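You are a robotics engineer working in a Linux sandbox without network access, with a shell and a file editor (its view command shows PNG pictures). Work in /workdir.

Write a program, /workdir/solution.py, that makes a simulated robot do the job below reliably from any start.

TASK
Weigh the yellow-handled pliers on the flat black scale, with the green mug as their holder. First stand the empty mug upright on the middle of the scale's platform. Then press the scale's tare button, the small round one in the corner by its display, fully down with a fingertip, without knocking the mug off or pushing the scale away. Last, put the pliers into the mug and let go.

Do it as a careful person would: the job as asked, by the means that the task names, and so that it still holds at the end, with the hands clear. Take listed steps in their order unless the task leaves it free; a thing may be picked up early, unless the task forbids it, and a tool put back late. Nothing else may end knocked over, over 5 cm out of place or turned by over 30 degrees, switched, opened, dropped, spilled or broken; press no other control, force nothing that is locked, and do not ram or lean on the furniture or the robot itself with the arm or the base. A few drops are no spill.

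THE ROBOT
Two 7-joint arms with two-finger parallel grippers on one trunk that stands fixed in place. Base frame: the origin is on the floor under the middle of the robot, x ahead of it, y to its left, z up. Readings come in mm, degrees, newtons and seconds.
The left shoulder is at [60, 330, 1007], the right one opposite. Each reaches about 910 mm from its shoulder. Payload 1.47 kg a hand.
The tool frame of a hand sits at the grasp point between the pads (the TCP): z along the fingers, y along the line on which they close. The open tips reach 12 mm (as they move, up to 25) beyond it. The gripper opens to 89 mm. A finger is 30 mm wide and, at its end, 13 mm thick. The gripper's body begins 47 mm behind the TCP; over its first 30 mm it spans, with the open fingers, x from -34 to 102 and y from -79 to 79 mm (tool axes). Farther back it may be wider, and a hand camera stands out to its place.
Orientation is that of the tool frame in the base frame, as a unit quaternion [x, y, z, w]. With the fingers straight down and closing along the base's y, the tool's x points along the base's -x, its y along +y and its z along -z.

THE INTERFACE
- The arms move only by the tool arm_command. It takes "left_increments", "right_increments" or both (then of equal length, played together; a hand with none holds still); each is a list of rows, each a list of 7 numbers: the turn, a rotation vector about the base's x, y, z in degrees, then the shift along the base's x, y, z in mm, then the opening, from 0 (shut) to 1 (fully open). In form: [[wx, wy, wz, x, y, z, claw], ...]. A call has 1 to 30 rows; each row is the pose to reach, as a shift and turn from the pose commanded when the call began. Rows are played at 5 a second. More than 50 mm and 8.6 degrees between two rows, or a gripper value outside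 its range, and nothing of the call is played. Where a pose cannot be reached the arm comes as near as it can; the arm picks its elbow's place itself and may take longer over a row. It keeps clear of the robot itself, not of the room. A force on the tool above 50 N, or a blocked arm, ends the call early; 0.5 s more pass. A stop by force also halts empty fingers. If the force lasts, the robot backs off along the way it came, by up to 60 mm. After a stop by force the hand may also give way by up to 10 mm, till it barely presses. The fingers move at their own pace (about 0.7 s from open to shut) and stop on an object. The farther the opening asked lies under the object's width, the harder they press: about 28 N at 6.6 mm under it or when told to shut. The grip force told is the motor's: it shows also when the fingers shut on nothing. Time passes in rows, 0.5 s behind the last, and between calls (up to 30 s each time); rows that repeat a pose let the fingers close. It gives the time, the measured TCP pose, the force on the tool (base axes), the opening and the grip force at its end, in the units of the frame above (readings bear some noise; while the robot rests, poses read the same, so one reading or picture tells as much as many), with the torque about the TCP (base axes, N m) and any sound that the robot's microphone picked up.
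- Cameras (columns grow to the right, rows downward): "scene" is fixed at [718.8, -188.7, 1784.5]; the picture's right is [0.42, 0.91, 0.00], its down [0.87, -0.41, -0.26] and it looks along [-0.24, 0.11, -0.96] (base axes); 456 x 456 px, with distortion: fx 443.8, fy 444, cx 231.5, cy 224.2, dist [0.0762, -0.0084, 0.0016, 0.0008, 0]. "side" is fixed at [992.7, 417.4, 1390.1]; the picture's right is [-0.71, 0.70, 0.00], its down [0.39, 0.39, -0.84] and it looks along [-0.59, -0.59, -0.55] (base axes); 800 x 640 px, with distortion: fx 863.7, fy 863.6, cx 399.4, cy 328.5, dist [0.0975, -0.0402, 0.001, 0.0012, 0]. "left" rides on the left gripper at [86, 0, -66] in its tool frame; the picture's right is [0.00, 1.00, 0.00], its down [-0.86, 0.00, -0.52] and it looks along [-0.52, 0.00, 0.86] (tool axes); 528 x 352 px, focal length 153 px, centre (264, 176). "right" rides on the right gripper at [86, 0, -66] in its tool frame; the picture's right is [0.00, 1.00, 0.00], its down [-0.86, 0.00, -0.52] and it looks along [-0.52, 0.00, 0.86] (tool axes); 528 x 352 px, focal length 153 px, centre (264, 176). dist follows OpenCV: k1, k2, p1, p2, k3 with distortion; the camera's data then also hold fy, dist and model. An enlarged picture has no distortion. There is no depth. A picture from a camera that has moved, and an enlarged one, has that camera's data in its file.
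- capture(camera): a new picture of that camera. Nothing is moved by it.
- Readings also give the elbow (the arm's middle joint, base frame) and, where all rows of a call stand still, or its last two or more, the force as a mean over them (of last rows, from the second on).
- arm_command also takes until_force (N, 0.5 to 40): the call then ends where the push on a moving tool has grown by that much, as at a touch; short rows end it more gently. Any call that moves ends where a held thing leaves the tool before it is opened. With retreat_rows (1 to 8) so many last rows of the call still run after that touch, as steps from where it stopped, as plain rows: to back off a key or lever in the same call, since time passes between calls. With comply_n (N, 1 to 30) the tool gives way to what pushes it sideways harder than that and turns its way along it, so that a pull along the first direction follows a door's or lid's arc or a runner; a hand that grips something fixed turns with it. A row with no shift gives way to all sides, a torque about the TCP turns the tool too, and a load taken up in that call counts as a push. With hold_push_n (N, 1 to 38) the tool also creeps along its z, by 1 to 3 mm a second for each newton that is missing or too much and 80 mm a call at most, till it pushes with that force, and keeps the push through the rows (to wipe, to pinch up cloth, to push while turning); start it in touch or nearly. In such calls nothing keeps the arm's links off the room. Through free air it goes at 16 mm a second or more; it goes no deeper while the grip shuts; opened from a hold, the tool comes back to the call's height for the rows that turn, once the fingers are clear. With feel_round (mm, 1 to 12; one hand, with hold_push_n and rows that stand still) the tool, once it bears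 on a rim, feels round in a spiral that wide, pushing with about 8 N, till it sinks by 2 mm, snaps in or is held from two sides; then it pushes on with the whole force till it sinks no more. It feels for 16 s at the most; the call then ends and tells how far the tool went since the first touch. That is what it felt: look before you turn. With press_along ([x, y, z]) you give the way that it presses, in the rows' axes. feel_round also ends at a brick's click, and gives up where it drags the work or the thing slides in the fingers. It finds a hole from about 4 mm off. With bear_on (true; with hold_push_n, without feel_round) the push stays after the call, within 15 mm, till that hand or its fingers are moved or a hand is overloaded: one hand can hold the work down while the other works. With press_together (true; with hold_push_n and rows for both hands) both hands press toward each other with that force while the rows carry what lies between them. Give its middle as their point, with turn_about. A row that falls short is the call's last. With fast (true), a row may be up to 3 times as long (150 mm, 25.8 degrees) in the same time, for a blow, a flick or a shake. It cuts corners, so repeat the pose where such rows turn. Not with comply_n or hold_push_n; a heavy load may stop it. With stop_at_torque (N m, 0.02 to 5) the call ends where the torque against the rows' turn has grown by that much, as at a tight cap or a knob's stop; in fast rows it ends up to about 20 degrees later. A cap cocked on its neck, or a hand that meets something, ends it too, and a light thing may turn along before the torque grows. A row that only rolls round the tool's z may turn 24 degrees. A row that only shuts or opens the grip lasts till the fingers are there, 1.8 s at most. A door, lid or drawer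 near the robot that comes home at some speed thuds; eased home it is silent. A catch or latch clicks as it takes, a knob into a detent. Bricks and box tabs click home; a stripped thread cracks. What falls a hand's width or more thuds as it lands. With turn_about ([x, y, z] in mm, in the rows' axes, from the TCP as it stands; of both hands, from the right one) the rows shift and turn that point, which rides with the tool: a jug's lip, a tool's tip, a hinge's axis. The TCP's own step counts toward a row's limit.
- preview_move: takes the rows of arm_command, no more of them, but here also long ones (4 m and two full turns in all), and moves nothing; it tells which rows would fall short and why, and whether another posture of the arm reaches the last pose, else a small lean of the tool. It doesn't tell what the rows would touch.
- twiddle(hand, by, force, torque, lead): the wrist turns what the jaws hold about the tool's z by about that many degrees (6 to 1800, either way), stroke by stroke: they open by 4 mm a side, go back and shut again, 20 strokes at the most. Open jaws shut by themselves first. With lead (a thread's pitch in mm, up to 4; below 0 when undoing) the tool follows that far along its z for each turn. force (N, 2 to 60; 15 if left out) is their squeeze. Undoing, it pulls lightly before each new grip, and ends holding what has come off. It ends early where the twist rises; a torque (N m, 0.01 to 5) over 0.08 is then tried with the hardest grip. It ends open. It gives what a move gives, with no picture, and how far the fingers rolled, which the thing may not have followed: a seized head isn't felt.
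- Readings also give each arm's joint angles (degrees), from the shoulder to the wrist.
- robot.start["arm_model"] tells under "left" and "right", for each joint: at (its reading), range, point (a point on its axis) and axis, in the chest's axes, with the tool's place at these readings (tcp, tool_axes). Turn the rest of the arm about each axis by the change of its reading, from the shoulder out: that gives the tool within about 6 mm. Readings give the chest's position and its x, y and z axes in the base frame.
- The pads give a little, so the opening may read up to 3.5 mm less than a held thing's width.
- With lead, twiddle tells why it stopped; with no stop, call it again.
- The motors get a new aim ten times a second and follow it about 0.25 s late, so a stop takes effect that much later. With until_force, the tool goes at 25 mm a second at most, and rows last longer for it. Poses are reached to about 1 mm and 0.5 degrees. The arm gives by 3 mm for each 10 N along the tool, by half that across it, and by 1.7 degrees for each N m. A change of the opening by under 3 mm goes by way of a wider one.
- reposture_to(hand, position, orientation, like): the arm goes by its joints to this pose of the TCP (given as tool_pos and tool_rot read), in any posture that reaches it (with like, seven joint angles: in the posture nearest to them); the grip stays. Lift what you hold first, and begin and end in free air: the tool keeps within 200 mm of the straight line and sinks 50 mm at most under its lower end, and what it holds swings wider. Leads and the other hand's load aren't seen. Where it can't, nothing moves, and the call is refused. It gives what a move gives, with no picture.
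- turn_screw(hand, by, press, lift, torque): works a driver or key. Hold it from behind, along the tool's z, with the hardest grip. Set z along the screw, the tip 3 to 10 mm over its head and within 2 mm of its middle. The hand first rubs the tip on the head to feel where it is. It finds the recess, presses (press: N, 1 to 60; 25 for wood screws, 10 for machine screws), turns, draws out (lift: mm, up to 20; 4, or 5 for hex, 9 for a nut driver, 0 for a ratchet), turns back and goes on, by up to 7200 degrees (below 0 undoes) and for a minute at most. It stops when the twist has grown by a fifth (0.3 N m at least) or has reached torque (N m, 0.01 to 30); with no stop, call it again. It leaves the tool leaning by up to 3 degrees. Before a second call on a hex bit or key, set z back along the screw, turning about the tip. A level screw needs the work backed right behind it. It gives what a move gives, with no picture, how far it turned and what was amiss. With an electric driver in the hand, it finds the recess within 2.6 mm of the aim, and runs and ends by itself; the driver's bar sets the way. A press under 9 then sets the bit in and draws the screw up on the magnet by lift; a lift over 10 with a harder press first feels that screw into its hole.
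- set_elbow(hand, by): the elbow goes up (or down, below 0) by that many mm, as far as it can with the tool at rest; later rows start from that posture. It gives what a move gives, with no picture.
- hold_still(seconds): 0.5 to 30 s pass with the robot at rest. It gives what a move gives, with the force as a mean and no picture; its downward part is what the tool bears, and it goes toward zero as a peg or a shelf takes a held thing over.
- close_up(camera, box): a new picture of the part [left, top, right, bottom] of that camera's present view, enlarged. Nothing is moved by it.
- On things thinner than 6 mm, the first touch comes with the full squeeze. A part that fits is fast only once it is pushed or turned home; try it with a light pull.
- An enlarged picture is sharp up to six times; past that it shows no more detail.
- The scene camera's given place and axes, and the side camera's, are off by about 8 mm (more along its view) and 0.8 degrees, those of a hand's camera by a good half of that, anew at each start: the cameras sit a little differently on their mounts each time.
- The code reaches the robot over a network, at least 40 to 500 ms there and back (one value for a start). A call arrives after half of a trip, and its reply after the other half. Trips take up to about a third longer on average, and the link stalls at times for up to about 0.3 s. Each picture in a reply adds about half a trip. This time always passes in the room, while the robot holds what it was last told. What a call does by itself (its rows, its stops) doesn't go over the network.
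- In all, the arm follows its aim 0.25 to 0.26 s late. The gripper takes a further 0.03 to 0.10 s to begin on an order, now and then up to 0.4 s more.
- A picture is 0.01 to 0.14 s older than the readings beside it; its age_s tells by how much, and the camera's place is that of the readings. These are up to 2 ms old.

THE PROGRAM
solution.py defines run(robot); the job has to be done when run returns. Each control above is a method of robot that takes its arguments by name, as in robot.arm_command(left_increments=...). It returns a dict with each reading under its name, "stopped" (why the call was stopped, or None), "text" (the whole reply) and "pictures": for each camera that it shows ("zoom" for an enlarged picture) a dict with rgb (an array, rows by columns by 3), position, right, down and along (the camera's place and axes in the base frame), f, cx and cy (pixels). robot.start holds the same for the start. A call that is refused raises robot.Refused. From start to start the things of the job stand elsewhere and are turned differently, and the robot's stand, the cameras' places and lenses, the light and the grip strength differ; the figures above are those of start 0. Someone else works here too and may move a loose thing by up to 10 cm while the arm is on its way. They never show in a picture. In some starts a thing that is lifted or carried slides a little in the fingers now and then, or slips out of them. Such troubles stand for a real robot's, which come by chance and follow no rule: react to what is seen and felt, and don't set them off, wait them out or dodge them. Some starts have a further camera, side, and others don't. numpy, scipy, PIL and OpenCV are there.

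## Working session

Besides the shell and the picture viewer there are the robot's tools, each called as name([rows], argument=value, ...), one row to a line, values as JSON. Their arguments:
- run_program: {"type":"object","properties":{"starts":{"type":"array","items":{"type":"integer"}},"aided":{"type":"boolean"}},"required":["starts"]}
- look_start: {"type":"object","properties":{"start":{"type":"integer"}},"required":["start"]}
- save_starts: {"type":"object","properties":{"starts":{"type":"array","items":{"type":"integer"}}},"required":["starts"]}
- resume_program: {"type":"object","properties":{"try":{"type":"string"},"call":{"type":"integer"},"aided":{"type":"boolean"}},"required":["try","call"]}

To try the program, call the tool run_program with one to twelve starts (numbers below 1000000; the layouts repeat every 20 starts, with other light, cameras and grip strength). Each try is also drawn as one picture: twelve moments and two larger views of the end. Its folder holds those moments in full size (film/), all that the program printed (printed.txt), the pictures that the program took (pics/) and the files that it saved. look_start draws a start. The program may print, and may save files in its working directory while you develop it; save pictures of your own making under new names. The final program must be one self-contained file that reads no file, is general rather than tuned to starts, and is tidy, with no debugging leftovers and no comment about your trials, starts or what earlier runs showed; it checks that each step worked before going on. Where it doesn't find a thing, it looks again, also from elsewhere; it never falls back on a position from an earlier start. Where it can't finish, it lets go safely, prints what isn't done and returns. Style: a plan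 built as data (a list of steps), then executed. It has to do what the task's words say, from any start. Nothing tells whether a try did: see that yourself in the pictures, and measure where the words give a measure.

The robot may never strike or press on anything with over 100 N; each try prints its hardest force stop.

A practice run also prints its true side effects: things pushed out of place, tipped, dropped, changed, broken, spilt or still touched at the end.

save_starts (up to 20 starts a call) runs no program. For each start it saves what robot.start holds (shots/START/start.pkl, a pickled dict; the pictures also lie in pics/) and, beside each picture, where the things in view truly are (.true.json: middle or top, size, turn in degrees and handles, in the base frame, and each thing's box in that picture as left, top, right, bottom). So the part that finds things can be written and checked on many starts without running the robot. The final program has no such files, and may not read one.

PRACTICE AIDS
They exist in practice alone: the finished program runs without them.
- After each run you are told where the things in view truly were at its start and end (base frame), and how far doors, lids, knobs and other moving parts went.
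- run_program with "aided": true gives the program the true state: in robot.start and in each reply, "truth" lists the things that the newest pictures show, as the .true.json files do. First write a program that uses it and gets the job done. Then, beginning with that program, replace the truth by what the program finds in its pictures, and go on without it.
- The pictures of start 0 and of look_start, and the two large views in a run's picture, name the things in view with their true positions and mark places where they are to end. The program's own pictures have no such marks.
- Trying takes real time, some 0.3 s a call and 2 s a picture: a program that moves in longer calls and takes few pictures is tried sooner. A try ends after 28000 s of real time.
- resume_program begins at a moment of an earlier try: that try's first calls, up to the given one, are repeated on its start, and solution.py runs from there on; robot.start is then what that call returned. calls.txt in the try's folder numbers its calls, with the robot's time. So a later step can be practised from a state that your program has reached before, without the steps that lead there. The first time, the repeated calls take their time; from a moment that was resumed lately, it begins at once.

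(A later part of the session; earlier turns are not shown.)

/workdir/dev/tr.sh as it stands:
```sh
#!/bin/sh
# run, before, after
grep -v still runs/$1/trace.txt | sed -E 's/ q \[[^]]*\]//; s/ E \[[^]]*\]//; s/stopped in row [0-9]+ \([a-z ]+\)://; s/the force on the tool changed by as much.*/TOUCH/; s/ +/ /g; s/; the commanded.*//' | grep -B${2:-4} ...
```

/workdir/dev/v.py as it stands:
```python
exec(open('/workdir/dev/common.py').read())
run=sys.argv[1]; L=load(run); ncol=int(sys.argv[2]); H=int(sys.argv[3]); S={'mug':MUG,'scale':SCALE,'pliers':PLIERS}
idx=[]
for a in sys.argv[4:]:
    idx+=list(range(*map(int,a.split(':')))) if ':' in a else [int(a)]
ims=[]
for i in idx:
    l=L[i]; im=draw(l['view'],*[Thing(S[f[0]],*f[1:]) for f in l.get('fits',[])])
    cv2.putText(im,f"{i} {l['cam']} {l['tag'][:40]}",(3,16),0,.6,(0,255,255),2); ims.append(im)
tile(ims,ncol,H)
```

run_program(starts=[5,8,10,11,12,15,16,17,18,19,23,34], aided=true)

```text
start 5: the program ran to its end; ended at 214 s after 137 calls; force stops 0; side effects: none; picture: runs/009_start5/film.png
truly, at the start (base frame, mm): mug middle [775.0, 5.0, 847.0], turned 82.0 degrees; kitchen scale pan top [580.0, 68.0, 818.0], turned 0.0 degrees; kitchen scale tare button middle [635.0, -36.0, 819.0], slid to -0.0 (shut 0.0, open 2.0); pliers middle [579.0, -295.0, 808.0], turned 2.0 degrees; duct tape roll middle [532.0, -174.0, 825.0], turned -52.0 degrees; kitchen scale middle [580.0, 50.0, 809.0], turned 0.0 degrees; pliers handle middle [590.0, -319.0, 809.0], turned to 0.0 degrees (shut 0.0, open 28.0)
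truly, at the end (base frame, mm): mug middle [583.0, 84.0, 865.0], turned 75.0 degrees; kitchen scale pan top [580.0, 68.0, 818.0], turned 0.0 degrees; kitchen scale tare button middle [635.0, -36.0, 819.0], slid to -0.0 (shut 0.0, open 2.0); pliers middle [579.0, 79.0, 900.0], turned 41.0 degrees; roller wheel middle [558.0, -439.0, 816.0], turned to -0.2 degrees (shut 0.0, open 360.0); seam roller middle [519.0, -501.0, 812.0], turned -122.0 degrees; pliers handle middle [598.0, 64.0, 908.0], turned to 0.5 degrees (shut 0.0, open 28.0); duct tape roll middle [532.0, -174.0, 825.0], turned -52.0 degrees; tape release button middle [596.0, -582.0, 817.0], slid to -0.0 (shut 0.0, open 3.0); tape measure middle [573.0, -609.0, 817.0], turned -21.0 degrees; tape strip middle [699.0, -460.0, 800.0], turned -86.0 degrees; kitchen scale middle [580.0, 50.0, 809.0], turned 0.0 degrees; measuring tape middle [610.0, -651.0, 817.0], slid to 44.0 (shut 0.0, open 50.0); pencil middle [325.0, -655.0, 804.0], turned -98.0 degrees; tape strip middle [705.0, -168.0, 800.0], turned -87.0 degrees
truly, parts that move: kitchen scale tare button slides from 0 (shut) to 2 (open) mm: -0 at the start, -0 to 2 on the way, -0 at the end; pliers handle turns from 0 (shut) to 28 (open) degrees: 0 at the start, 0 to 0.5 on the way, 0.5 at the end; roller wheel turns from 0 (shut) to 360 (open) degrees: -0.2 at the start, -0.2 to -0.2 on the way, -0.2 at the end; tape release button slides from 0 (shut) to 3 (open) mm: -0 at the start, -0 to -0 on the way, -0 at the end; measuring tape slides from 0 (shut) to 50 (open) mm: 44 at the start, 44 to 50 on the way, 44 at the end
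Done.
t=209 pics=76 real=462

start 8: the program ran to its end; ended at 271 s after 195 calls; force stops 0; side effects: none; picture: runs/009_start8/film.png
truly, at the start (base frame, mm): mug middle [799.0, 27.0, 847.0], turned 139.0 degrees; kitchen scale pan top [580.0, 118.0, 818.0], turned 0.0 degrees; kitchen scale tare button middle [635.0, 14.0, 819.0], slid to -0.0 (shut 0.0, open 2.0); pliers middle [580.0, -273.0, 808.0], turned -121.0 degrees; duct tape roll middle [532.0, -124.0, 825.0], turned -52.0 degrees; pliers handle middle [554.0, -270.0, 809.0], turned to 0.0 degrees (shut 0.0, open 28.0); kitchen scale middle [580.0, 100.0, 809.0], turned 0.0 degrees; roller wheel middle [558.0, -389.0, 816.0], turned to -0.2 degrees (shut 0.0, open 360.0)
truly, at the end (base frame, mm): mug middle [568.0, 128.0, 865.0], turned 134.0 degrees; kitchen scale pan top [580.0, 118.0, 818.0], turned 0.0 degrees; kitchen scale tare button middle [635.0, 14.0, 819.0], slid to -0.0 (shut 0.0, open 2.0); pliers middle [581.0, 128.0, 899.0], turned 40.0 degrees; roller wheel middle [558.0, -389.0, 816.0], turned to -0.2 degrees (shut 0.0, open 360.0); seam roller middle [519.0, -451.0, 812.0], turned -122.0 degrees; pliers handle middle [600.0, 112.0, 909.0], turned to 0.0 degrees (shut 0.0, open 28.0); tape release button middle [596.0, -532.0, 817.0], slid to -0.0 (shut 0.0, open 3.0); tape measure middle [573.0, -559.0, 817.0], turned -21.0 degrees; duct tape roll middle [532.0, -124.0, 825.0], turned -52.0 degrees; tape strip middle [699.0, -410.0, 800.0], turned -86.0 degrees; measuring tape middle [610.0, -601.0, 817.0], slid to 44.0 (shut 0.0, open 50.0); kitchen scale middle [580.0, 100.0, 809.0], turned 0.0 degrees; pencil middle [325.0, -605.0, 804.0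], turned -98.0 degrees; measuring tape middle [657.0, -619.0, 817.0], slid to 50.0 (shut 0.0, open 50.0)
truly, parts that move: kitchen scale tare button slides from 0 (shut) to 2 (open) mm: -0 at the start, -0 to 2 on the way, -0 at the end; pliers handle turns from 0 (shut) to 28 (open) degrees: 0 at the start, 0 to 0 on the way, 0 at the end; roller wheel turns from 0 (shut) to 360 (open) degrees: -0.2 at the start, -0.2 to -0.2 on the way, -0.2 at the end; tape release button slides from 0 (shut) to 3 (open) mm: -0 at the start, -0 to -0 on the way, -0 at the end; measuring tape slides from 0 (shut) to 50 (open) mm: 44 at the start, 44 to 50 on the way, 50 at the end
stand the mug on the middle of the platform: the mug can't be seen at the expected place
stand the mug on the middle of the platform: the left arm stopped: stopped in row 3 (left hand): the force on the tool changed by as much as was asked; the commanded pose now lies on the row's line, as far along as the tool got
Done.
t=264 pics=113 real=556

start 10: the program ran to its end; ended at 194 s after 137 calls; force stops 0; side effects: none; picture: runs/009_start10/film.png
truly, at the start (base frame, mm): mug middle [754.0, -14.0, 847.0], turned -83.0 degrees; kitchen scale pan top [580.0, 118.0, 818.0], turned 0.0 degrees; kitchen scale tare button middle [635.0, 14.0, 819.0], slid to -0.0 (shut 0.0, open 2.0); pliers middle [519.0, -270.0, 808.0], turned 173.0 degrees; duct tape roll middle [532.0, -124.0, 825.0], turned -52.0 degrees; kitchen scale middle [580.0, 100.0, 809.0], turned 0.0 degrees; pliers handle middle [512.0, -245.0, 809.0], turned to 0.0 degrees (shut 0.0, open 28.0)
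truly, at the end (base frame, mm): mug middle [571.0, 102.0, 865.0], turned -115.0 degrees; kitchen scale pan top [580.0, 118.0, 818.0], turned 0.0 degrees; kitchen scale tare button middle [635.0, 14.0, 819.0], slid to -0.0 (shut 0.0, open 2.0); pliers middle [578.0, 130.0, 899.0], turned 42.0 degrees; roller wheel middle [558.0, -389.0, 816.0], turned to -0.2 degrees (shut 0.0, open 360.0); seam roller middle [519.0, -451.0, 812.0], turned -122.0 degrees; pliers handle middle [598.0, 115.0, 908.0], turned to 0.6 degrees (shut 0.0, open 28.0); tape release button middle [596.0, -532.0, 817.0], slid to -0.0 (shut 0.0, open 3.0); tape measure middle [573.0, -559.0, 817.0], turned -21.0 degrees; duct tape roll middle [532.0, -124.0, 825.0], turned -52.0 degrees; tape strip middle [699.0, -410.0, 800.0], turned -86.0 degrees; kitchen scale middle [580.0, 100.0, 809.0], turned 0.0 degrees; pencil middle [325.0, -605.0, 804.0], turned -98.0 degrees; measuring tape middle [657.0, -619.0, 817.0], slid to 50.0 (shut 0.0, open 50.0)
truly, parts that move: kitchen scale tare button slides from 0 (shut) to 2 (open) mm: -0 at the start, -0 to 2 on the way, -0 at the end; pliers handle turns from 0 (shut) to 28 (open) degrees: 0 at the start, 0 to 0.6 on the way, 0.6 at the end; roller wheel turns from 0 (shut) to 360 (open) degrees: -0.2 at the start, -0.2 to -0.2 on the way, -0.2 at the end; tape release button slides from 0 (shut) to 3 (open) mm: -0 at the start, -0 to -0 on the way, -0 at the end; measuring tape slides from 0 (shut) to 50 (open) mm: 50 at the start, 44 to 50 on the way, 50 at the end
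Done.
t=188 pics=76 real=412

start 11: the program ran to its end; ended at 1384 s after 967 calls; force stops 0; side effects: none; picture: runs/009_start11/film.png
truly, at the start (base frame, mm): mug middle [771.0, 74.0, 847.0], turned 15.0 degrees; kitchen scale pan top [580.0, 118.0, 818.0], turned 0.0 degrees; kitchen scale tare button middle [635.0, 14.0, 819.0], slid to -0.0 (shut 0.0, open 2.0); pliers middle [662.0, -266.0, 808.0], turned -87.0 degrees; duct tape roll middle [532.0, -124.0, 825.0], turned -52.0 degrees; kitchen scale middle [580.0, 100.0, 809.0], turned 0.0 degrees; pliers handle middle [638.0, -277.0, 809.0], turned to 0.0 degrees (shut 0.0, open 28.0)
truly, at the end (base frame, mm): mug middle [597.0, 122.0, 865.0], turned 13.0 degrees; kitchen scale pan top [580.0, 118.0, 818.0], turned 0.0 degrees; kitchen scale tare button middle [635.0, 14.0, 819.0], slid to -0.0 (shut 0.0, open 2.0); pliers middle [580.0, 130.0, 899.0], turned 40.0 degrees; roller wheel middle [559.0, -388.0, 816.0], turned to -0.2 degrees (shut 0.0, open 360.0); seam roller middle [520.0, -451.0, 812.0], turned -122.0 degrees; duct tape roll middle [532.0, -124.0, 825.0], turned -52.0 degrees; tape release button middle [596.0, -531.0, 817.0], slid to -0.0 (shut 0.0, open 3.0); tape measure middle [573.0, -558.0, 817.0], turned -21.0 degrees; tape strip middle [699.0, -410.0, 800.0], turned -85.0 degrees; measuring tape middle [611.0, -601.0, 817.0], slid to 44.0 (shut 0.0, open 50.0); pencil middle [325.0, -605.0, 804.0], turned -98.0 degrees; pliers handle middle [599.0, 115.0, 908.0], turned to 0.0 degrees (shut 0.0, open 28.0); tape strip middle [705.0, -118.0, 800.0], turned -87.0 degrees; measuring tape middle [657.0, -619.0, 817.0], slid to 50.0 (shut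 0.0, open 50.0)
truly, parts that move: kitchen scale tare button slides from 0 (shut) to 2 (open) mm: -0 at the start, -0 to 2 on the way, -0 at the end; pliers handle turns from 0 (shut) to 28 (open) degrees: 0 at the start, 0 to 0 on the way, 0 at the end; roller wheel turns from 0 (shut) to 360 (open) degrees: -0.2 at the start, -0.2 to -0.2 on the way, -0.2 at the end; tape release button slides from 0 (shut) to 3 (open) mm: -0 at the start, -0 to -0 on the way, -0 at the end; measuring tape slides from 0 (shut) to 50 (open) mm: 44 at the start, 44 to 50 on the way, 50 at the end
survey the bench: reposture_to was refused: it found no way there; nothing moved
put the pliers into the mug: can't find the pliers
put the pliers into the mug: can't find the pliers
put the pliers into the mug: can't find the pliers
put the pliers into the mug: can't find the pliers
put the pliers into the mug: can't find the pliers
put the pliers into the mug: can't find the pliers
put the pliers into the mug: can't find the pliers
Not done: put the pliers into the mug
t=1358 pics=859 real=2872

start 12: the program ran to its end; ended at 230 s after 185 calls; force stops 0; side effects: none; picture: runs/009_start12/film.png
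truly, at the start (base frame, mm): mug middle [857.0, 35.0, 847.0], turned 132.0 degrees; kitchen scale pan top [580.0, 118.0, 818.0], turned 0.0 degrees; kitchen scale tare button middle [635.0, 14.0, 819.0], slid to -0.0 (shut 0.0, open 2.0); pliers middle [581.0, -253.0, 808.0], turned 10.0 degrees; kitchen scale middle [580.0, 100.0, 809.0], turned 0.0 degrees; duct tape roll middle [532.0, -124.0, 825.0], turned -52.0 degrees; pliers handle middle [595.0, -275.0, 809.0], turned to 0.0 degrees (shut 0.0, open 28.0)
truly, at the end (base frame, mm): mug middle [571.0, 129.0, 865.0], turned 124.0 degrees; kitchen scale pan top [580.0, 118.0, 818.0], turned 0.0 degrees; kitchen scale tare button middle [635.0, 14.0, 819.0], slid to -0.0 (shut 0.0, open 2.0); pliers middle [581.0, 127.0, 900.0], turned 41.0 degrees; roller wheel middle [558.0, -389.0, 816.0], turned to -0.2 degrees (shut 0.0, open 360.0); seam roller middle [519.0, -451.0, 812.0], turned -122.0 degrees; pliers handle middle [601.0, 112.0, 908.0], turned to 0.3 degrees (shut 0.0, open 28.0); tape release button middle [596.0, -532.0, 817.0], slid to -0.0 (shut 0.0, open 3.0); tape measure middle [573.0, -559.0, 817.0], turned -21.0 degrees; duct tape roll middle [532.0, -124.0, 825.0], turned -52.0 degrees; tape strip middle [699.0, -410.0, 800.0], turned -86.0 degrees; measuring tape middle [610.0, -601.0, 817.0], slid to 44.0 (shut 0.0, open 50.0); kitchen scale middle [580.0, 100.0, 809.0], turned 0.0 degrees; pencil middle [325.0, -605.0, 804.0], turned -98.0 degrees; measuring tape middle [657.0, -619.0, 817.0], slid to 50.0 (shut 0.0, open 50.0)
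truly, parts that move: kitchen scale tare button slides from 0 (shut) to 2 (open) mm: -0 at the start, -0 to 2 on the way, -0 at the end; pliers handle turns from 0 (shut) to 28 (open) degrees: 0 at the start, 0 to 2.1 on the way, 0.3 at the end; roller wheel turns from 0 (shut) to 360 (open) degrees: -0.2 at the start, -0.2 to -0.2 on the way, -0.2 at the end; tape release button slides from 0 (shut) to 3 (open) mm: -0 at the start, -0 to -0 on the way, -0 at the end; measuring tape slides from 0 (shut) to 50 (open) mm: 44 at the start, 44 to 50 on the way, 50 at the end
stand the mug on the middle of the platform: the mug can't be seen at the expected place
put the pliers into the mug: the right arm stopped: stopped in row 11 (right hand): the held thing left the tool; the commanded pose is now the measured one
Done.
t=226 pics=104 real=537

start 15: the program ran to its end; ended at 1767 s after 965 calls; force stops 0; side effects: none; picture: runs/009_start15/film.png
truly, at the start (base frame, mm): mug middle [780.0, 23.0, 847.0], turned 157.0 degrees; kitchen scale pan top [580.0, 118.0, 818.0], turned 0.0 degrees; kitchen scale tare button middle [635.0, 14.0, 819.0], slid to -0.0 (shut 0.0, open 2.0); pliers middle [534.0, -293.0, 808.0], turned -21.0 degrees; duct tape roll middle [532.0, -124.0, 825.0], turned -52.0 degrees; kitchen scale middle [580.0, 100.0, 809.0], turned 0.0 degrees
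truly, at the end (base frame, mm): mug middle [563.0, 123.0, 865.0], turned 157.0 degrees; kitchen scale pan top [580.0, 118.0, 818.0], turned 0.0 degrees; kitchen scale tare button middle [635.0, 14.0, 819.0], slid to -0.0 (shut 0.0, open 2.0); pliers middle [580.0, 131.0, 903.0], turned 57.0 degrees; roller wheel middle [558.0, -389.0, 816.0], turned to -0.2 degrees (shut 0.0, open 360.0); seam roller middle [519.0, -451.0, 812.0], turned -122.0 degrees; pliers handle middle [602.0, 110.0, 914.0], turned to 6.7 degrees (shut 0.0, open 28.0); tape release button middle [596.0, -532.0, 817.0], slid to -0.0 (shut 0.0, open 3.0); tape measure middle [573.0, -559.0, 817.0], turned -21.0 degrees; duct tape roll middle [532.0, -124.0, 825.0], turned -52.0 degrees; tape strip middle [699.0, -410.0, 800.0], turned -86.0 degrees; measuring tape middle [610.0, -601.0, 817.0], slid to 44.0 (shut 0.0, open 50.0); kitchen scale middle [580.0, 100.0, 809.0], turned 0.0 degrees; pencil middle [325.0, -605.0, 804.0], turned -98.0 degrees; measuring tape middle [657.0, -619.0, 817.0], slid to 50.0 (shut 0.0, open 50.0)
truly, parts that move: kitchen scale tare button slides from 0 (shut) to 2 (open) mm: -0 at the start, -0 to 2 on the way, -0 at the end; pliers handle turns from 0 (shut) to 28 (open) degrees: 0 at the start, 0 to 6.7 on the way, 6.7 at the end; roller wheel turns from 0 (shut) to 360 (open) degrees: -0.2 at the start, -0.2 to -0.2 on the way, -0.2 at the end; tape release button slides from 0 (shut) to 3 (open) mm: -0 at the start, -0 to -0 on the way, -0 at the end; measuring tape slides from 0 (shut) to 50 (open) mm: 44 at the start, 44 to 50 on the way, 50 at the end
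put the pliers into the mug: can't find the pliers
put the pliers into the mug: can't find the pliers
put the pliers into the mug: can't find the pliers
put the pliers into the mug: can't find the pliers
put the pliers into the mug: can't find the pliers
put the pliers into the mug: can't find the pliers
put the pliers into the mug: can't find the pliers
Not done: put the pliers into the mug
t=1737 pics=857 real=3224

start 16: the program ran to its end; ended at 215 s after 144 calls; force stops 0; side effects: none; picture: runs/009_start16/film.png
truly, at the start (base frame, mm): mug middle [841.0, -52.0, 847.0], turned -85.0 degrees; kitchen scale pan top [580.0, 68.0, 818.0], turned 0.0 degrees; kitchen scale tare button middle [635.0, -36.0, 819.0], slid to -0.0 (shut 0.0, open 2.0); pliers middle [615.0, -352.0, 808.0], turned -14.0 degrees; duct tape roll middle [532.0, -174.0, 825.0], turned -52.0 degrees; kitchen scale middle [580.0, 50.0, 809.0], turned 0.0 degrees
truly, at the end (base frame, mm): mug middle [571.0, 52.0, 865.0], turned -115.0 degrees; kitchen scale pan top [580.0, 68.0, 818.0], turned 0.0 degrees; kitchen scale tare button middle [635.0, -36.0, 819.0], slid to -0.0 (shut 0.0, open 2.0); pliers middle [580.0, 80.0, 899.0], turned 39.0 degrees; roller wheel middle [558.0, -439.0, 816.0], turned to -0.2 degrees (shut 0.0, open 360.0); seam roller middle [519.0, -501.0, 812.0], turned -122.0 degrees; pliers handle middle [598.0, 64.0, 908.0], turned to 0.5 degrees (shut 0.0, open 28.0); tape release button middle [596.0, -582.0, 817.0], slid to -0.0 (shut 0.0, open 3.0); tape measure middle [573.0, -609.0, 817.0], turned -21.0 degrees; duct tape roll middle [532.0, -174.0, 825.0], turned -52.0 degrees; tape strip middle [699.0, -460.0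, 800.0], turned -86.0 degrees; kitchen scale middle [580.0, 50.0, 809.0], turned 0.0 degrees; pencil middle [325.0, -655.0, 804.0], turned -98.0 degrees; measuring tape middle [657.0, -669.0, 817.0], slid to 50.0 (shut 0.0, open 50.0)
truly, parts that move: kitchen scale tare button slides from 0 (shut) to 2 (open) mm: -0 at the start, -0 to 2 on the way, -0 at the end; pliers handle turns from 0 (shut) to 28 (open) degrees: 0 at the start, 0 to 0.5 on the way, 0.5 at the end; roller wheel turns from 0 (shut) to 360 (open) degrees: -0.2 at the start, -0.2 to -0.2 on the way, -0.2 at the end; tape release button slides from 0 (shut) to 3 (open) mm: -0 at the start, -0 to -0 on the way, -0 at the end; measuring tape slides from 0 (shut) to 50 (open) mm: 50 at the start, 44 to 50 on the way, 50 at the end
Done.
t=208 pics=81 real=454

start 17: the program ran to its end; ended at 189 s after 138 calls; force stops 0; side effects: none; picture: runs/009_start17/film.png
truly, at the start (base frame, mm): mug middle [845.0, 26.0, 847.0], turned 3.0 degrees; kitchen scale pan top [580.0, 118.0, 818.0], turned 0.0 degrees; kitchen scale tare button middle [635.0, 14.0, 819.0], slid to -0.0 (shut 0.0, open 2.0); pliers middle [563.0, -288.0, 808.0], turned -141.0 degrees; kitchen scale middle [580.0, 100.0, 809.0], turned 0.0 degrees; duct tape roll middle [532.0, -124.0, 825.0], turned -52.0 degrees; pliers handle middle [540.0, -276.0, 809.0], turned to 0.0 degrees (shut 0.0, open 28.0)
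truly, at the end (base frame, mm): mug middle [597.0, 118.0, 865.0], turned 3.0 degrees; kitchen scale pan top [580.0, 118.0, 818.0], turned 0.0 degrees; kitchen scale tare button middle [635.0, 14.0, 819.0], slid to -0.0 (shut 0.0, open 2.0); pliers middle [579.0, 129.0, 900.0], turned 42.0 degrees; roller wheel middle [558.0, -389.0, 816.0], turned to -0.2 degrees (shut 0.0, open 360.0); seam roller middle [519.0, -451.0, 812.0], turned -122.0 degrees; pliers handle middle [599.0, 115.0, 908.0], turned to 0.3 degrees (shut 0.0, open 28.0); tape release button middle [596.0, -532.0, 817.0], slid to -0.0 (shut 0.0, open 3.0); tape measure middle [573.0, -559.0, 817.0], turned -21.0 degrees; measuring tape middle [610.0, -601.0, 817.0], slid to 44.0 (shut 0.0, open 50.0); tape strip middle [699.0, -410.0, 800.0], turned -86.0 degrees; kitchen scale middle [580.0, 100.0, 809.0], turned 0.0 degrees; pencil middle [325.0, -605.0, 804.0], turned -98.0 degrees; duct tape roll middle [532.0, -124.0, 825.0], turned -52.0 degrees; measuring tape middle [657.0, -619.0, 817.0], slid to 50.0 (shut 0.0, open 50.0); eraser middle [375.0, -680.0, 806.0], turned -65.0 degrees
truly, parts that move: kitchen scale tare button slides from 0 (shut) to 2 (open) mm: -0 at the start, -0 to 2 on the way, -0 at the end; pliers handle turns from 0 (shut) to 28 (open) degrees: 0 at the start, 0 to 0.3 on the way, 0.3 at the end; roller wheel turns from 0 (shut) to 360 (open) degrees: -0.2 at the start, -0.2 to -0.2 on the way, -0.2 at the end; tape release button slides from 0 (shut) to 3 (open) mm: -0 at the start, -0 to -0 on the way, -0 at the end; measuring tape slides from 0 (shut) to 50 (open) mm: 44 at the start, 44 to 50 on the way, 50 at the end
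Done.
t=185 pics=76 real=405

start 18: the program ran to its end; ended at 276 s after 233 calls; force stops 0; side effects: none; picture: runs/009_start18/film.png
truly, at the start (base frame, mm): mug middle [825.0, -9.0, 847.0], turned 118.0 degrees; kitchen scale pan top [580.0, 118.0, 818.0], turned 0.0 degrees; kitchen scale tare button middle [635.0, 14.0, 819.0], slid to -0.0 (shut 0.0, open 2.0); pliers middle [563.0, -237.0, 808.0], turned -175.0 degrees; duct tape roll middle [532.0, -124.0, 825.0], turned -52.0 degrees; pliers handle middle [550.0, -214.0, 809.0], turned to 0.0 degrees (shut 0.0, open 28.0); roller wheel middle [558.0, -389.0, 816.0], turned to -0.2 degrees (shut 0.0, open 360.0)
truly, at the end (base frame, mm): mug middle [567.0, 128.0, 865.0], turned 130.0 degrees; kitchen scale pan top [580.0, 118.0, 818.0], turned 0.0 degrees; kitchen scale tare button middle [635.0, 14.0, 819.0], slid to -0.0 (shut 0.0, open 2.0); pliers middle [538.0, -332.0, 808.0], turned -180.0 degrees; roller wheel middle [558.0, -389.0, 816.0], turned to -0.2 degrees (shut 0.0, open 360.0); seam roller middle [519.0, -451.0, 812.0], turned -122.0 degrees; pliers handle middle [542.0, -281.0, 809.0], turned to 28.0 degrees (shut 0.0, open 28.0); tape release button middle [596.0, -532.0, 817.0], slid to -0.0 (shut 0.0, open 3.0); tape measure middle [573.0, -559.0, 817.0], turned -21.0 degrees; duct tape roll middle [532.0, -124.0, 825.0], turned -52.0 degrees; tape strip middle [699.0, -410.0, 800.0], turned -86.0 degrees; measuring tape middle [610.0, -601.0, 817.0], slid to 44.0 (shut 0.0, open 50.0); kitchen scale middle [580.0, 100.0, 809.0], turned 0.0 degrees; pencil middle [325.0, -605.0, 804.0], turned -98.0 degrees; measuring tape middle [657.0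, -619.0, 817.0], slid to 50.0 (shut 0.0, open 50.0); eraser middle [375.0, -680.0, 806.0], turned -65.0 degrees
truly, parts that move: kitchen scale tare button slides from 0 (shut) to 2 (open) mm: -0 at the start, -0 to 2 on the way, -0 at the end; pliers handle turns from 0 (shut) to 28 (open) degrees: 0 at the start, 0 to 28 on the way, 28 at the end; roller wheel turns from 0 (shut) to 360 (open) degrees: -0.2 at the start, -0.2 to -0.2 on the way, -0.2 at the end; tape release button slides from 0 (shut) to 3 (open) mm: -0 at the start, -0 to -0 on the way, -0 at the end; measuring tape slides from 0 (shut) to 50 (open) mm: 44 at the start, 44 to 50 on the way, 50 at the end
stand the mug on the middle of the platform: the scale can't be seen at the expected place
put the pliers into the mug: the pliers can't be seen at the expected place
put the pliers into the mug: the arms have no way to hold the pliers
put the pliers into the mug: the arms have no way to hold the pliers
put the pliers into the mug: the arms have no way to hold the pliers
put the pliers into the mug: the arms have no way to hold the pliers
put the pliers into the mug: the arms have no way to hold the pliers
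put the pliers into the mug: the arms have no way to hold the pliers
put the pliers into the mug: the arms have no way to hold the pliers
Not done: put the pliers into the mug
t=206 pics=162 real=681

start 19: the program ran to its end; ended at 234 s after 152 calls; force stops 0; side effects: none; picture: runs/009_start19/film.png
truly, at the start (base frame, mm): mug middle [752.0, -19.0, 847.0], turned -163.0 degrees; kitchen scale pan top [580.0, 118.0, 818.0], turned 0.0 degrees; kitchen scale tare button middle [635.0, 14.0, 819.0], slid to -0.0 (shut 0.0, open 2.0); pliers middle [612.0, -249.0, 808.0], turned 169.0 degrees; duct tape roll middle [532.0, -124.0, 825.0], turned -52.0 degrees
truly, at the end (base frame, mm): mug middle [565.0, 109.0, 865.0], turned -146.0 degrees; kitchen scale pan top [580.0, 118.0, 818.0], turned 0.0 degrees; kitchen scale tare button middle [635.0, 14.0, 819.0], slid to -0.0 (shut 0.0, open 2.0); pliers middle [580.0, 131.0, 899.0], turned 42.0 degrees; roller wheel middle [558.0, -389.0, 816.0], turned to -0.2 degrees (shut 0.0, open 360.0); seam roller middle [519.0, -451.0, 812.0], turned -122.0 degrees; pliers handle middle [600.0, 117.0, 908.0], turned to 0.1 degrees (shut 0.0, open 28.0); tape release button middle [596.0, -532.0, 817.0], slid to -0.0 (shut 0.0, open 3.0); tape measure middle [573.0, -559.0, 817.0], turned -21.0 degrees; duct tape roll middle [532.0, -124.0, 825.0], turned -52.0 degrees; tape strip middle [699.0, -410.0, 800.0], turned -86.0 degrees; measuring tape middle [610.0, -601.0, 817.0], slid to 44.0 (shut 0.0, open 50.0); kitchen scale middle [580.0, 100.0, 809.0], turned 0.0 degrees; pencil middle [325.0, -605.0, 804.0], turned -98.0 degrees; measuring tape middle [657.0, -619.0, 817.0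], slid to 50.0 (shut 0.0, open 50.0)
truly, parts that move: kitchen scale tare button slides from 0 (shut) to 2 (open) mm: -0 at the start, -0 to 2 on the way, -0 at the end; pliers handle turns from 0 (shut) to 28 (open) degrees: 0 at the start, 0 to 0.1 on the way, 0.1 at the end; roller wheel turns from 0 (shut) to 360 (open) degrees: -0.2 at the start, -0.2 to -0.2 on the way, -0.2 at the end; tape release button slides from 0 (shut) to 3 (open) mm: -0 at the start, -0 to -0 on the way, -0 at the end; measuring tape slides from 0 (shut) to 50 (open) mm: 44 at the start, 44 to 50 on the way, 50 at the end
Done.
t=227 pics=80 real=472

start 23: the program ran to its end; ended at 275 s after 181 calls; force stops 0; side effects: none; picture: runs/009_start23/film.png
truly, at the start (base frame, mm): mug middle [752.0, 16.0, 847.0], turned 1.0 degrees; kitchen scale pan top [580.0, 118.0, 818.0], turned 0.0 degrees; kitchen scale tare button middle [635.0, 14.0, 819.0], slid to -0.0 (shut 0.0, open 2.0); pliers middle [557.0, -267.0, 808.0], turned 146.0 degrees; duct tape roll middle [532.0, -124.0, 825.0], turned -52.0 degrees; kitchen scale middle [580.0, 100.0, 809.0], turned 0.0 degrees; pliers handle middle [562.0, -242.0, 809.0], turned to 0.0 degrees (shut 0.0, open 28.0)
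truly, at the end (base frame, mm): mug middle [597.0, 118.0, 865.0], turned 4.0 degrees; kitchen scale pan top [580.0, 118.0, 818.0], turned 0.0 degrees; kitchen scale tare button middle [635.0, 14.0, 819.0], slid to -0.0 (shut 0.0, open 2.0); pliers middle [537.0, -315.0, 808.0], turned 168.0 degrees; roller wheel middle [558.0, -389.0, 816.0], turned to -0.2 degrees (shut 0.0, open 360.0); seam roller middle [519.0, -451.0, 812.0], turned -122.0 degrees; pliers handle middle [551.0, -266.0, 809.0], turned to 28.0 degrees (shut 0.0, open 28.0); tape release button middle [596.0, -532.0, 817.0], slid to -0.0 (shut 0.0, open 3.0); tape measure middle [573.0, -559.0, 817.0], turned -21.0 degrees; tape strip middle [699.0, -410.0, 800.0], turned -86.0 degrees; duct tape roll middle [532.0, -124.0, 825.0], turned -52.0 degrees; measuring tape middle [610.0, -601.0, 817.0], slid to 44.0 (shut 0.0, open 50.0); kitchen scale middle [580.0, 100.0, 809.0], turned 0.0 degrees; pencil middle [325.0, -605.0, 804.0], turned -98.0 degrees; measuring tape middle [657.0, -619.0, 817.0], slid to 50.0 (shut 0.0, open 50.0); eraser middle [375.0, -680.0, 806.0], turned -65.0 degrees
truly, parts that move: kitchen scale tare button slides from 0 (shut) to 2 (open) mm: -0 at the start, -0 to 2 on the way, -0 at the end; pliers handle turns from 0 (shut) to 28 (open) degrees: 0 at the start, 0 to 28 on the way, 28 at the end; roller wheel turns from 0 (shut) to 360 (open) degrees: -0.2 at the start, -0.2 to -0.2 on the way, -0.2 at the end; tape release button slides from 0 (shut) to 3 (open) mm: -0 at the start, -0 to -0 on the way, -0 at the end; measuring tape slides from 0 (shut) to 50 (open) mm: 44 at the start, 44 to 50 on the way, 50 at the end
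put the pliers into the mug: the pliers can't be seen at the expected place
put the pliers into the mug: the arms have no way to hold the pliers
put the pliers into the mug: the arms have no way to hold the pliers
put the pliers into the mug: the arms have no way to hold the pliers
put the pliers into the mug: the arms have no way to hold the pliers
put the pliers into the mug: the arms have no way to hold the pliers
put the pliers into the mug: the arms have no way to hold the pliers
put the pliers into the mug: the arms have no way to hold the pliers
Not done: put the pliers into the mug
t=186 pics=132 real=588

start 34: the program ran to its end; ended at 358 s after 202 calls; force stops 0; side effects: none; picture: runs/009_start34/film.png
truly, at the start (base frame, mm): mug middle [868.0, -53.0, 847.0], turned -177.0 degrees; kitchen scale pan top [580.0, 68.0, 818.0], turned 0.0 degrees; kitchen scale tare button middle [635.0, -36.0, 819.0], slid to -0.0 (shut 0.0, open 2.0); pliers middle [581.0, -313.0, 808.0], turned -165.0 degrees; duct tape roll middle [532.0, -174.0, 825.0], turned -52.0 degrees; pliers handle middle [565.0, -293.0, 809.0], turned to 0.0 degrees (shut 0.0, open 28.0)
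truly, at the end (base frame, mm): mug middle [561.0, 65.0, 865.0], turned -173.0 degrees; kitchen scale pan top [580.0, 68.0, 818.0], turned 0.0 degrees; kitchen scale tare button middle [635.0, -36.0, 819.0], slid to -0.0 (shut 0.0, open 2.0); pliers middle [579.0, 80.0, 900.0], turned 38.0 degrees; roller wheel middle [558.0, -439.0, 816.0], turned to -0.2 degrees (shut 0.0, open 360.0); seam roller middle [519.0, -501.0, 812.0], turned -122.0 degrees; pliers handle middle [598.0, 60.0, 909.0], turned to 3.7 degrees (shut 0.0, open 28.0); tape release button middle [596.0, -582.0, 817.0], slid to -0.0 (shut 0.0, open 3.0); duct tape roll middle [531.0, -174.0, 825.0], turned -52.0 degrees; tape measure middle [573.0, -609.0, 817.0], turned -21.0 degrees; tape strip middle [699.0, -460.0, 800.0], turned -86.0 degrees; pencil middle [325.0, -655.0, 804.0], turned -98.0 degrees; kitchen scale middle [580.0, 50.0, 809.0], turned 0.0 degrees; measuring tape middle [657.0, -669.0, 817.0], slid to 50.0 (shut 0.0, open 50.0)
truly, parts that move: kitchen scale tare button slides from 0 (shut) to 2 (open) mm: -0 at the start, -0 to 2 on the way, -0 at the end; pliers handle turns from 0 (shut) to 28 (open) degrees: 0 at the start, 0 to 3.7 on the way, 3.7 at the end; roller wheel turns from 0 (shut) to 360 (open) degrees: -0.2 at the start, -0.2 to -0.2 on the way, -0.2 at the end; tape release button slides from 0 (shut) to 3 (open) mm: -0 at the start, -0 to -0 on the way, -0 at the end; measuring tape slides from 0 (shut) to 50 (open) mm: 50 at the start, 44 to 50 on the way, 50 at the end
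put the pliers into the mug: the pliers can't be seen at the expected place
put the pliers into the mug: can't see how the hand holds the pliers
Done.
t=349 pics=110 real=688
```

```bash
cd /workdir && for s in 5 8 10 12 16 17 19 34; do echo $s $(grep -E "YELLOW|DISPLAY" runs/009_start$s/trace.txt | tail -4 | sed -E 's/([0-9]\.[0-9]{2})[0-9]+/\1/g'); done; for s in 11 15; do echo $s $(grep -E "YELLOW|DISPLAY" runs/009_start$s/trace.txt | head -8 | sed -E 's/([0-9]\.[0-9]{2})[0-9]+/\1/g'); done; dev/tr.sh 009_start18 12 3 "pliers can't be seen"; dev/tr.sh 009_start23 10 9 "pliers can't be seen"
```

```text
5 YELLOW 1.10 7.82 DISPLAY scene load DISPLAY left None DISPLAY right load
8 YELLOW 3.13 10.17 DISPLAY scene load DISPLAY left None DISPLAY right None
10 YELLOW 2.32 7.99 DISPLAY scene load DISPLAY left None DISPLAY right None
12 YELLOW 1.26 7.26 DISPLAY scene load DISPLAY left None DISPLAY right load
16 YELLOW 2.26 10.23 DISPLAY scene load DISPLAY left None DISPLAY right load
17 YELLOW 1.99 8.85 DISPLAY scene load DISPLAY left None DISPLAY right None
19 YELLOW 2.24 7.93 DISPLAY scene load DISPLAY left None DISPLAY right None
34 YELLOW 3.34 10.50 DISPLAY scene load DISPLAY left None DISPLAY right None
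11 YELLOW 0.0 0.0 DISPLAY left zero YELLOW 0.0 5.31 YELLOW 0.0 5.26 YELLOW 0.0 5.29 YELLOW 0.0 5.34 YELLOW 0.0 5.29 YELLOW 0.0 5.31
15 YELLOW 0.0 0.0 DISPLAY left zero YELLOW 0.02 6.83 YELLOW 0.0 6.85 YELLOW 0.02 7.01 YELLOW 0.02 6.77 YELLOW 0.02 6.69 YELLOW 0.02 6.74
 183.8 r pick_pliers/grip [ 478.3 -368.5 1116.9 70.6 51.9] F [-0.2, -0.2, 0.0] gap 78.0 0.1 
 186.1 r pick_pliers/approach/swing [ 505.4 -233.7 1033.3 185.2 0.1] F [0.0, -0.1, 0.2] gap 78.0 0.1 
 187.8 r pick_pliers/approach/go [ 503.9 -231. 930.3 184.9 0.1] F [-0.4, -0.3, -0.1] gap 78.0 0.0 
 188.8 r pick_pliers/approach/go [ 504.6 -235. 932.7 185.4 0.1] F [-0.5, -0.5, 0.3] gap 78.0 0.0 
SEE 89 ['r'] pliers [ 615.1 -223.2 807. ] yaw -175 tilt 0 gape 0 s 0.85 ERR [ 1.8 0.3 -1.5] a 0 ttilt 0
 192.1 r pick_pliers/approach/go [ 506.5 -237.2 886.6 185.4 0.1] F [-0.7, -1.2, -0.2] gap 78.0 0.2 
 193.2 r pick_pliers/approach/go [ 505.4 -232.7 888. 185.2 -0.2] F [0.3, -0.3, 0.2] gap 78.0 0.0 
SEE 90 ['r'] pliers [ 614.4 -223.4 807. ] yaw -175 tilt 0 gape 1 s 0.79 ERR [ 1.2 0.1 -1.5] a 0 ttilt 0
 196.2 r pick_pliers/approach/go [ 503.3 -232.8 851.8 185. -0.2] F [-0.3, 0.1, -0.5] gap 78.0 0.0 
 197.3 r pick_pliers/approach/go [ 506.3 -233. 849.3 185.2 -0.2] F [0.2, 0.2, 0.4] gap 78.0 0.1 
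SEE 91 ['r'] NONE pliers
SEE 92 ['r'] pliers [ 586.5 -306.2 807. ] yaw 176 tilt 0 gape 29 s 0.47 ERR [-2.7 16.7 -1.5] a -4 ttilt 0
PRINT put the pliers into the mug: the pliers can't be seen at the expected place
 200.8 r clear_hand [ 504.2 -233.2 919.5 185.2 -0.2] F [-0.2, 0.1, 0.2] gap 78.0 0.1 
 202.5 r clear_hand [ 504.9 -233.9 1034.9 185.2 -0.3] F [0.4, 0.0, 0.5] gap 78.0 0.0 
 203.7 r clear_hand/grip [ 504.9 -233.9 1034.7 185.2 -0.2] F [0.0, -0.4, -0.9] gap 88.6 0.1 
SEE 51 ['s', 'l', 'r'] mug [579.8 116.9 911.7] yaw 4 tilt 0 gape 0 s 0.65 ERR [ 1.4 0.2 -1.3] a -0 ttilt 0
SEE 57 ['s', 'l', 'r'] pliers [ 604.3 -289.9 807.2] yaw 145 tilt 0 gape 1 s 0.76 ERR [-0.3 -1.8 -1.3] a -1 ttilt 0
 166.0 r pick_pliers/grip [ 477.1 -377.3 1101.9 67.4 52. ] F [0.0, 0.2, 0.0] gap 78.6 0.1 
 168.2 r pick_pliers/approach/swing [ 535.3 -240.9 1034. 144.9 -0.1] F [0.5, 0.4, -0.3] gap 78.6 0.0 
 170.1 r pick_pliers/approach/go [ 534.4 -241.7 932.1 145. -0.1] F [0.5, 0.4, 0.9] gap 78.6 0.0 
SEE 60 ['r'] pliers [ 605.8 -290.6 807.2] yaw 146 tilt 0 gape 0 s 0.88 ERR [ 1.3 -2.5 -1.3] a -0 ttilt 0
 174.1 r pick_pliers/approach/go [ 535.5 -242.3 886.9 145. -0.1] F [-0.6, -0.8, 0.4] gap 78.6 0.1 
SEE 61 ['r'] pliers [ 606.1 -291. 807.2] yaw 146 tilt 0 gape 1 s 0.84 ERR [ 1.5 -2.9 -1.3] a -0 ttilt 0
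 177.7 r pick_pliers/approach/go [ 536. -243.4 849.6 144.8 -0.1] F [0.0, 0.3, 0.9] gap 78.6 0.1 
SEE 62 ['r'] pliers [ 590.4 -317.2 807.2] yaw 155 tilt 0 gape 28 s 0.65 ERR [ 1.4 -0.4 -1.3] a -13 ttilt 0
PRINT put the pliers into the mug: the pliers can't be seen at the expected place
 180.9 r clear_hand [ 536. -242.9 920.3 145. -0.1] F [0.4, -0.7, -0.1] gap 78.6 0.1 
 182.8 r clear_hand [ 536. -242.3 1034.1 144.9 -0.3] F [-0.8, -0.4, 0.2] gap 78.6 0.0 
 184.2 r clear_hand/grip [ 536. -242.3 1033.8 144.9 -0.1] F [0.6, 0.1, 0.4] gap 88.9 0.1 
 186.4 r clear_hand/swing [ 477.1 -377.7 1113.3 67.7 52.2] F [-0.5, 0.7, -0.4] gap 88.9 0.1 
SEE 63 ['s', 'l', 'r'] scale [580.6 99.5 816.7] yaw -0 tilt 0 gape 0 s 0.80 ERR [ 0.6 -0.5 -1.3] a -0 ttilt 0
SEE 63 ['s', 'l', 'r'] mug [579.8 116.9 911.7] yaw 4 tilt 0 gape 0 s 0.64 ERR [ 1.4 0.2 -1.3] a -0 ttilt 0
YELLOW 0.0 0.0
SEE 69 ['s', 'l', 'r'] pliers [ 589.9 -318.2 807.2] yaw 154 tilt 0 gape 29 s 0.77 ERR [ 0.9 -1.5 -1.3] a -14 ttilt 0
PRINT put the pliers into the mug: the arms have no way to hold the pliers
```

```bash
cd /workdir && cat dev/common.py; python3 dev/v.py 009_start23 3 400 61 62 69:72 && cp dev/t.png dev/t1.png; grep -n "YELLOW" runs/009_start11/trace.txt | head -3; grep -n "SEE" runs/009_start11/trace.txt | sed -n 22,34p
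```

```text
import sys,pickle,glob,os,time,json
exec(''.join(open(f).read() for f in sorted(glob.glob('/workdir/src/[a-z]_*.py'))))
np.set_printoptions(precision=1,suppress=True,linewidth=200)
Z=np.zeros(6)
def load(run):
    L=pickle.load(open(f'/workdir/runs/{run}/log.pkl','rb')); f=f'/workdir/runs/{run}/cal.pkl'
    f=f'/workdir/dev/cal_{run}.pkl'
    for l in L:
        if l['pic']['rgb'].ndim<3: l['pic']['rgb']=cv2.imdecode(l['pic']['rgb'],1)
    if 'errors' in L[-1]: err,h=L[-1]['errors'],L[-1]['bench']
    elif os.path.exists(f): err,h=pickle.load(open(f,'rb'))
    else:
        T=L[0]['truth']; mid=(np.array(T['mug']['centre'])+T['pliers']['centre']+T['kitchen scale pan']['top'])/3; mid[2]=800
        t=time.time(); V=[View(l['cam'],l['pic'],Z) for l in L if l['tag']=='cal' and l['cam']!='side' and l['pic']['f']!=L[0]['pic']['f'] and l['pic']['f']>153]
        pairs=match_texture(V,mid,350); err,h,mis=adjust_cameras(pairs,800); print(run,len(V),len(pairs),'h %.2f'%h,'mis %.2f'%mis,time.time()-t)
        pickle.dump((err,h),open(f,'wb'))
    for l in L:
        if l['cam']!='side': l['view']=View(l['cam'],l['pic'],err[l['cam']])
    return L
def plane(view,o,u,v,hu,hv,res,grid=10):
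    U,V=np.meshgrid(np.arange(-hu,hu,res),-np.arange(-hv,hv,res))
    P=np.array(o)+U[...,None]*u+V[...,None]*v
    im=cv2.remap(view.rgb,view.project(P).astype('f4'),None,cv2.INTER_CUBIC)[:,:,::-1].copy()
    if grid:
        k=int(round(grid/res)); im[int(round(hv/res))%k::k,::5]=(255,0,255); im[::5,int(round(hu/res))%k::k]=(255,0,255)
        im[int(round(hv/res)),::2]=(0,0,255); im[::2,int(round(hu/res))]=(0,0,255)
    return im
def true_thing(T,name):
    if name=='mug':
        t=T['mug']; c=np.array(t['centre']); a=t['yaw']; c=c-18.7*heading(a); c[2]=t['foot_top_z'][1]; return Thing(MUG,c,turn(a*UP))
    if name=='scale':
        t=T['kitchen scale pan']; R=turn(t['yaw']*UP); return Thing(SCALE,np.array(t['top'])-R@Scale.PLATFORM,R)
    t=T['pliers']; a=t['yaw']; c=np.array(t['centre'])-51.2*heading(a)-9.1*heading(a+90); c[2]=t['foot_top_z'][0]+8.5; return Thing(PLIERS,c,turn(a*UP))
def draw(view,*things,k=1):
    im=cv2.resize(view.rgb[:,:,::-1],None,fx=k,fy=k,interpolation=cv2.INTER_CUBIC).copy()
    for th in things:
        P,_,ch=th.edges(view)
        for u,c in zip((view.project(P)+.5)*k-.5,ch): cv2.circle(im,(int(round(u[0])),int(round(u[1]))),1,[(0,0,255),(255,0,255),(255,255,0)][c],-1)
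    return im
def tile(ims,ncol,H=None,out='/workdir/dev/t.png'):
    H=H or max(i.shape[0] for i in ims)
    ims=[cv2.resize(i,(int(i.shape[1]*H/i.shape[0]),H),interpolation=cv2.INTER_AREA) for i in ims]
    rows=[np.hstack(ims[k:k+ncol]) for k in range(0,len(ims),ncol)]; W=max(r.shape[1] for r in rows)
    cv2.imwrite(out,np.vstack([np.pad(r,((0,0),(0,W-r.shape[1]),(0,0))) for r in rows]))
def diff(f,t): return '%5.1f %5.1f %5.1f a%6.1f g%4.1f s%.2f'%(*(f.origin-t.origin),wrap(f.yaw-t.yaw),f.gape,f.support)
14:YELLOW 0.0 0.0
100:YELLOW 0.0 5.318999999999999
138:YELLOW 0.0 5.265
79:SEE 69 ['r'] pliers [ 649.2 -215.8  808. ] yaw -86 tilt 0 gape 0 s 0.73  ERR [-1.  -0.4 -0.5] a 1 ttilt 0
91:SEE 74 ['s', 'l'] mug [578.5 117.8 912.5] yaw 13 tilt 0 gape 0 s 0.45  ERR [-0.3  0.  -0.5] a -0 ttilt 0
98:SEE 76 ['s', 'l', 'r'] scale [578.7  99.8 817.5] yaw -0 tilt 0 gape 0 s 0.69  ERR [-1.3 -0.2 -0.5] a -0 ttilt 0
99:SEE 76 ['s', 'l', 'r'] mug [577.9 117.8 912.5] yaw 13 tilt 0 gape 0 s 0.46  ERR [-0.9 -0.  -0.5] a -0 ttilt 0
101:SEE 85 ['s', 'l', 'r'] NONE pliers
102:SEE 88 ['s', 'l', 'r'] NONE pliers
103:SEE 91 ['s', 'l', 'r'] NONE pliers
104:SEE 94 ['s', 'l', 'r'] NONE pliers
106:SEE 100 ['s', 'l', 'r'] NONE pliers
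107:SEE 103 ['s', 'l', 'r'] NONE pliers
108:SEE 106 ['s', 'l', 'r'] NONE pliers
109:SEE 109 ['s', 'l', 'r'] NONE pliers
111:SEE 115 ['s', 'l', 'r'] NONE pliers
```

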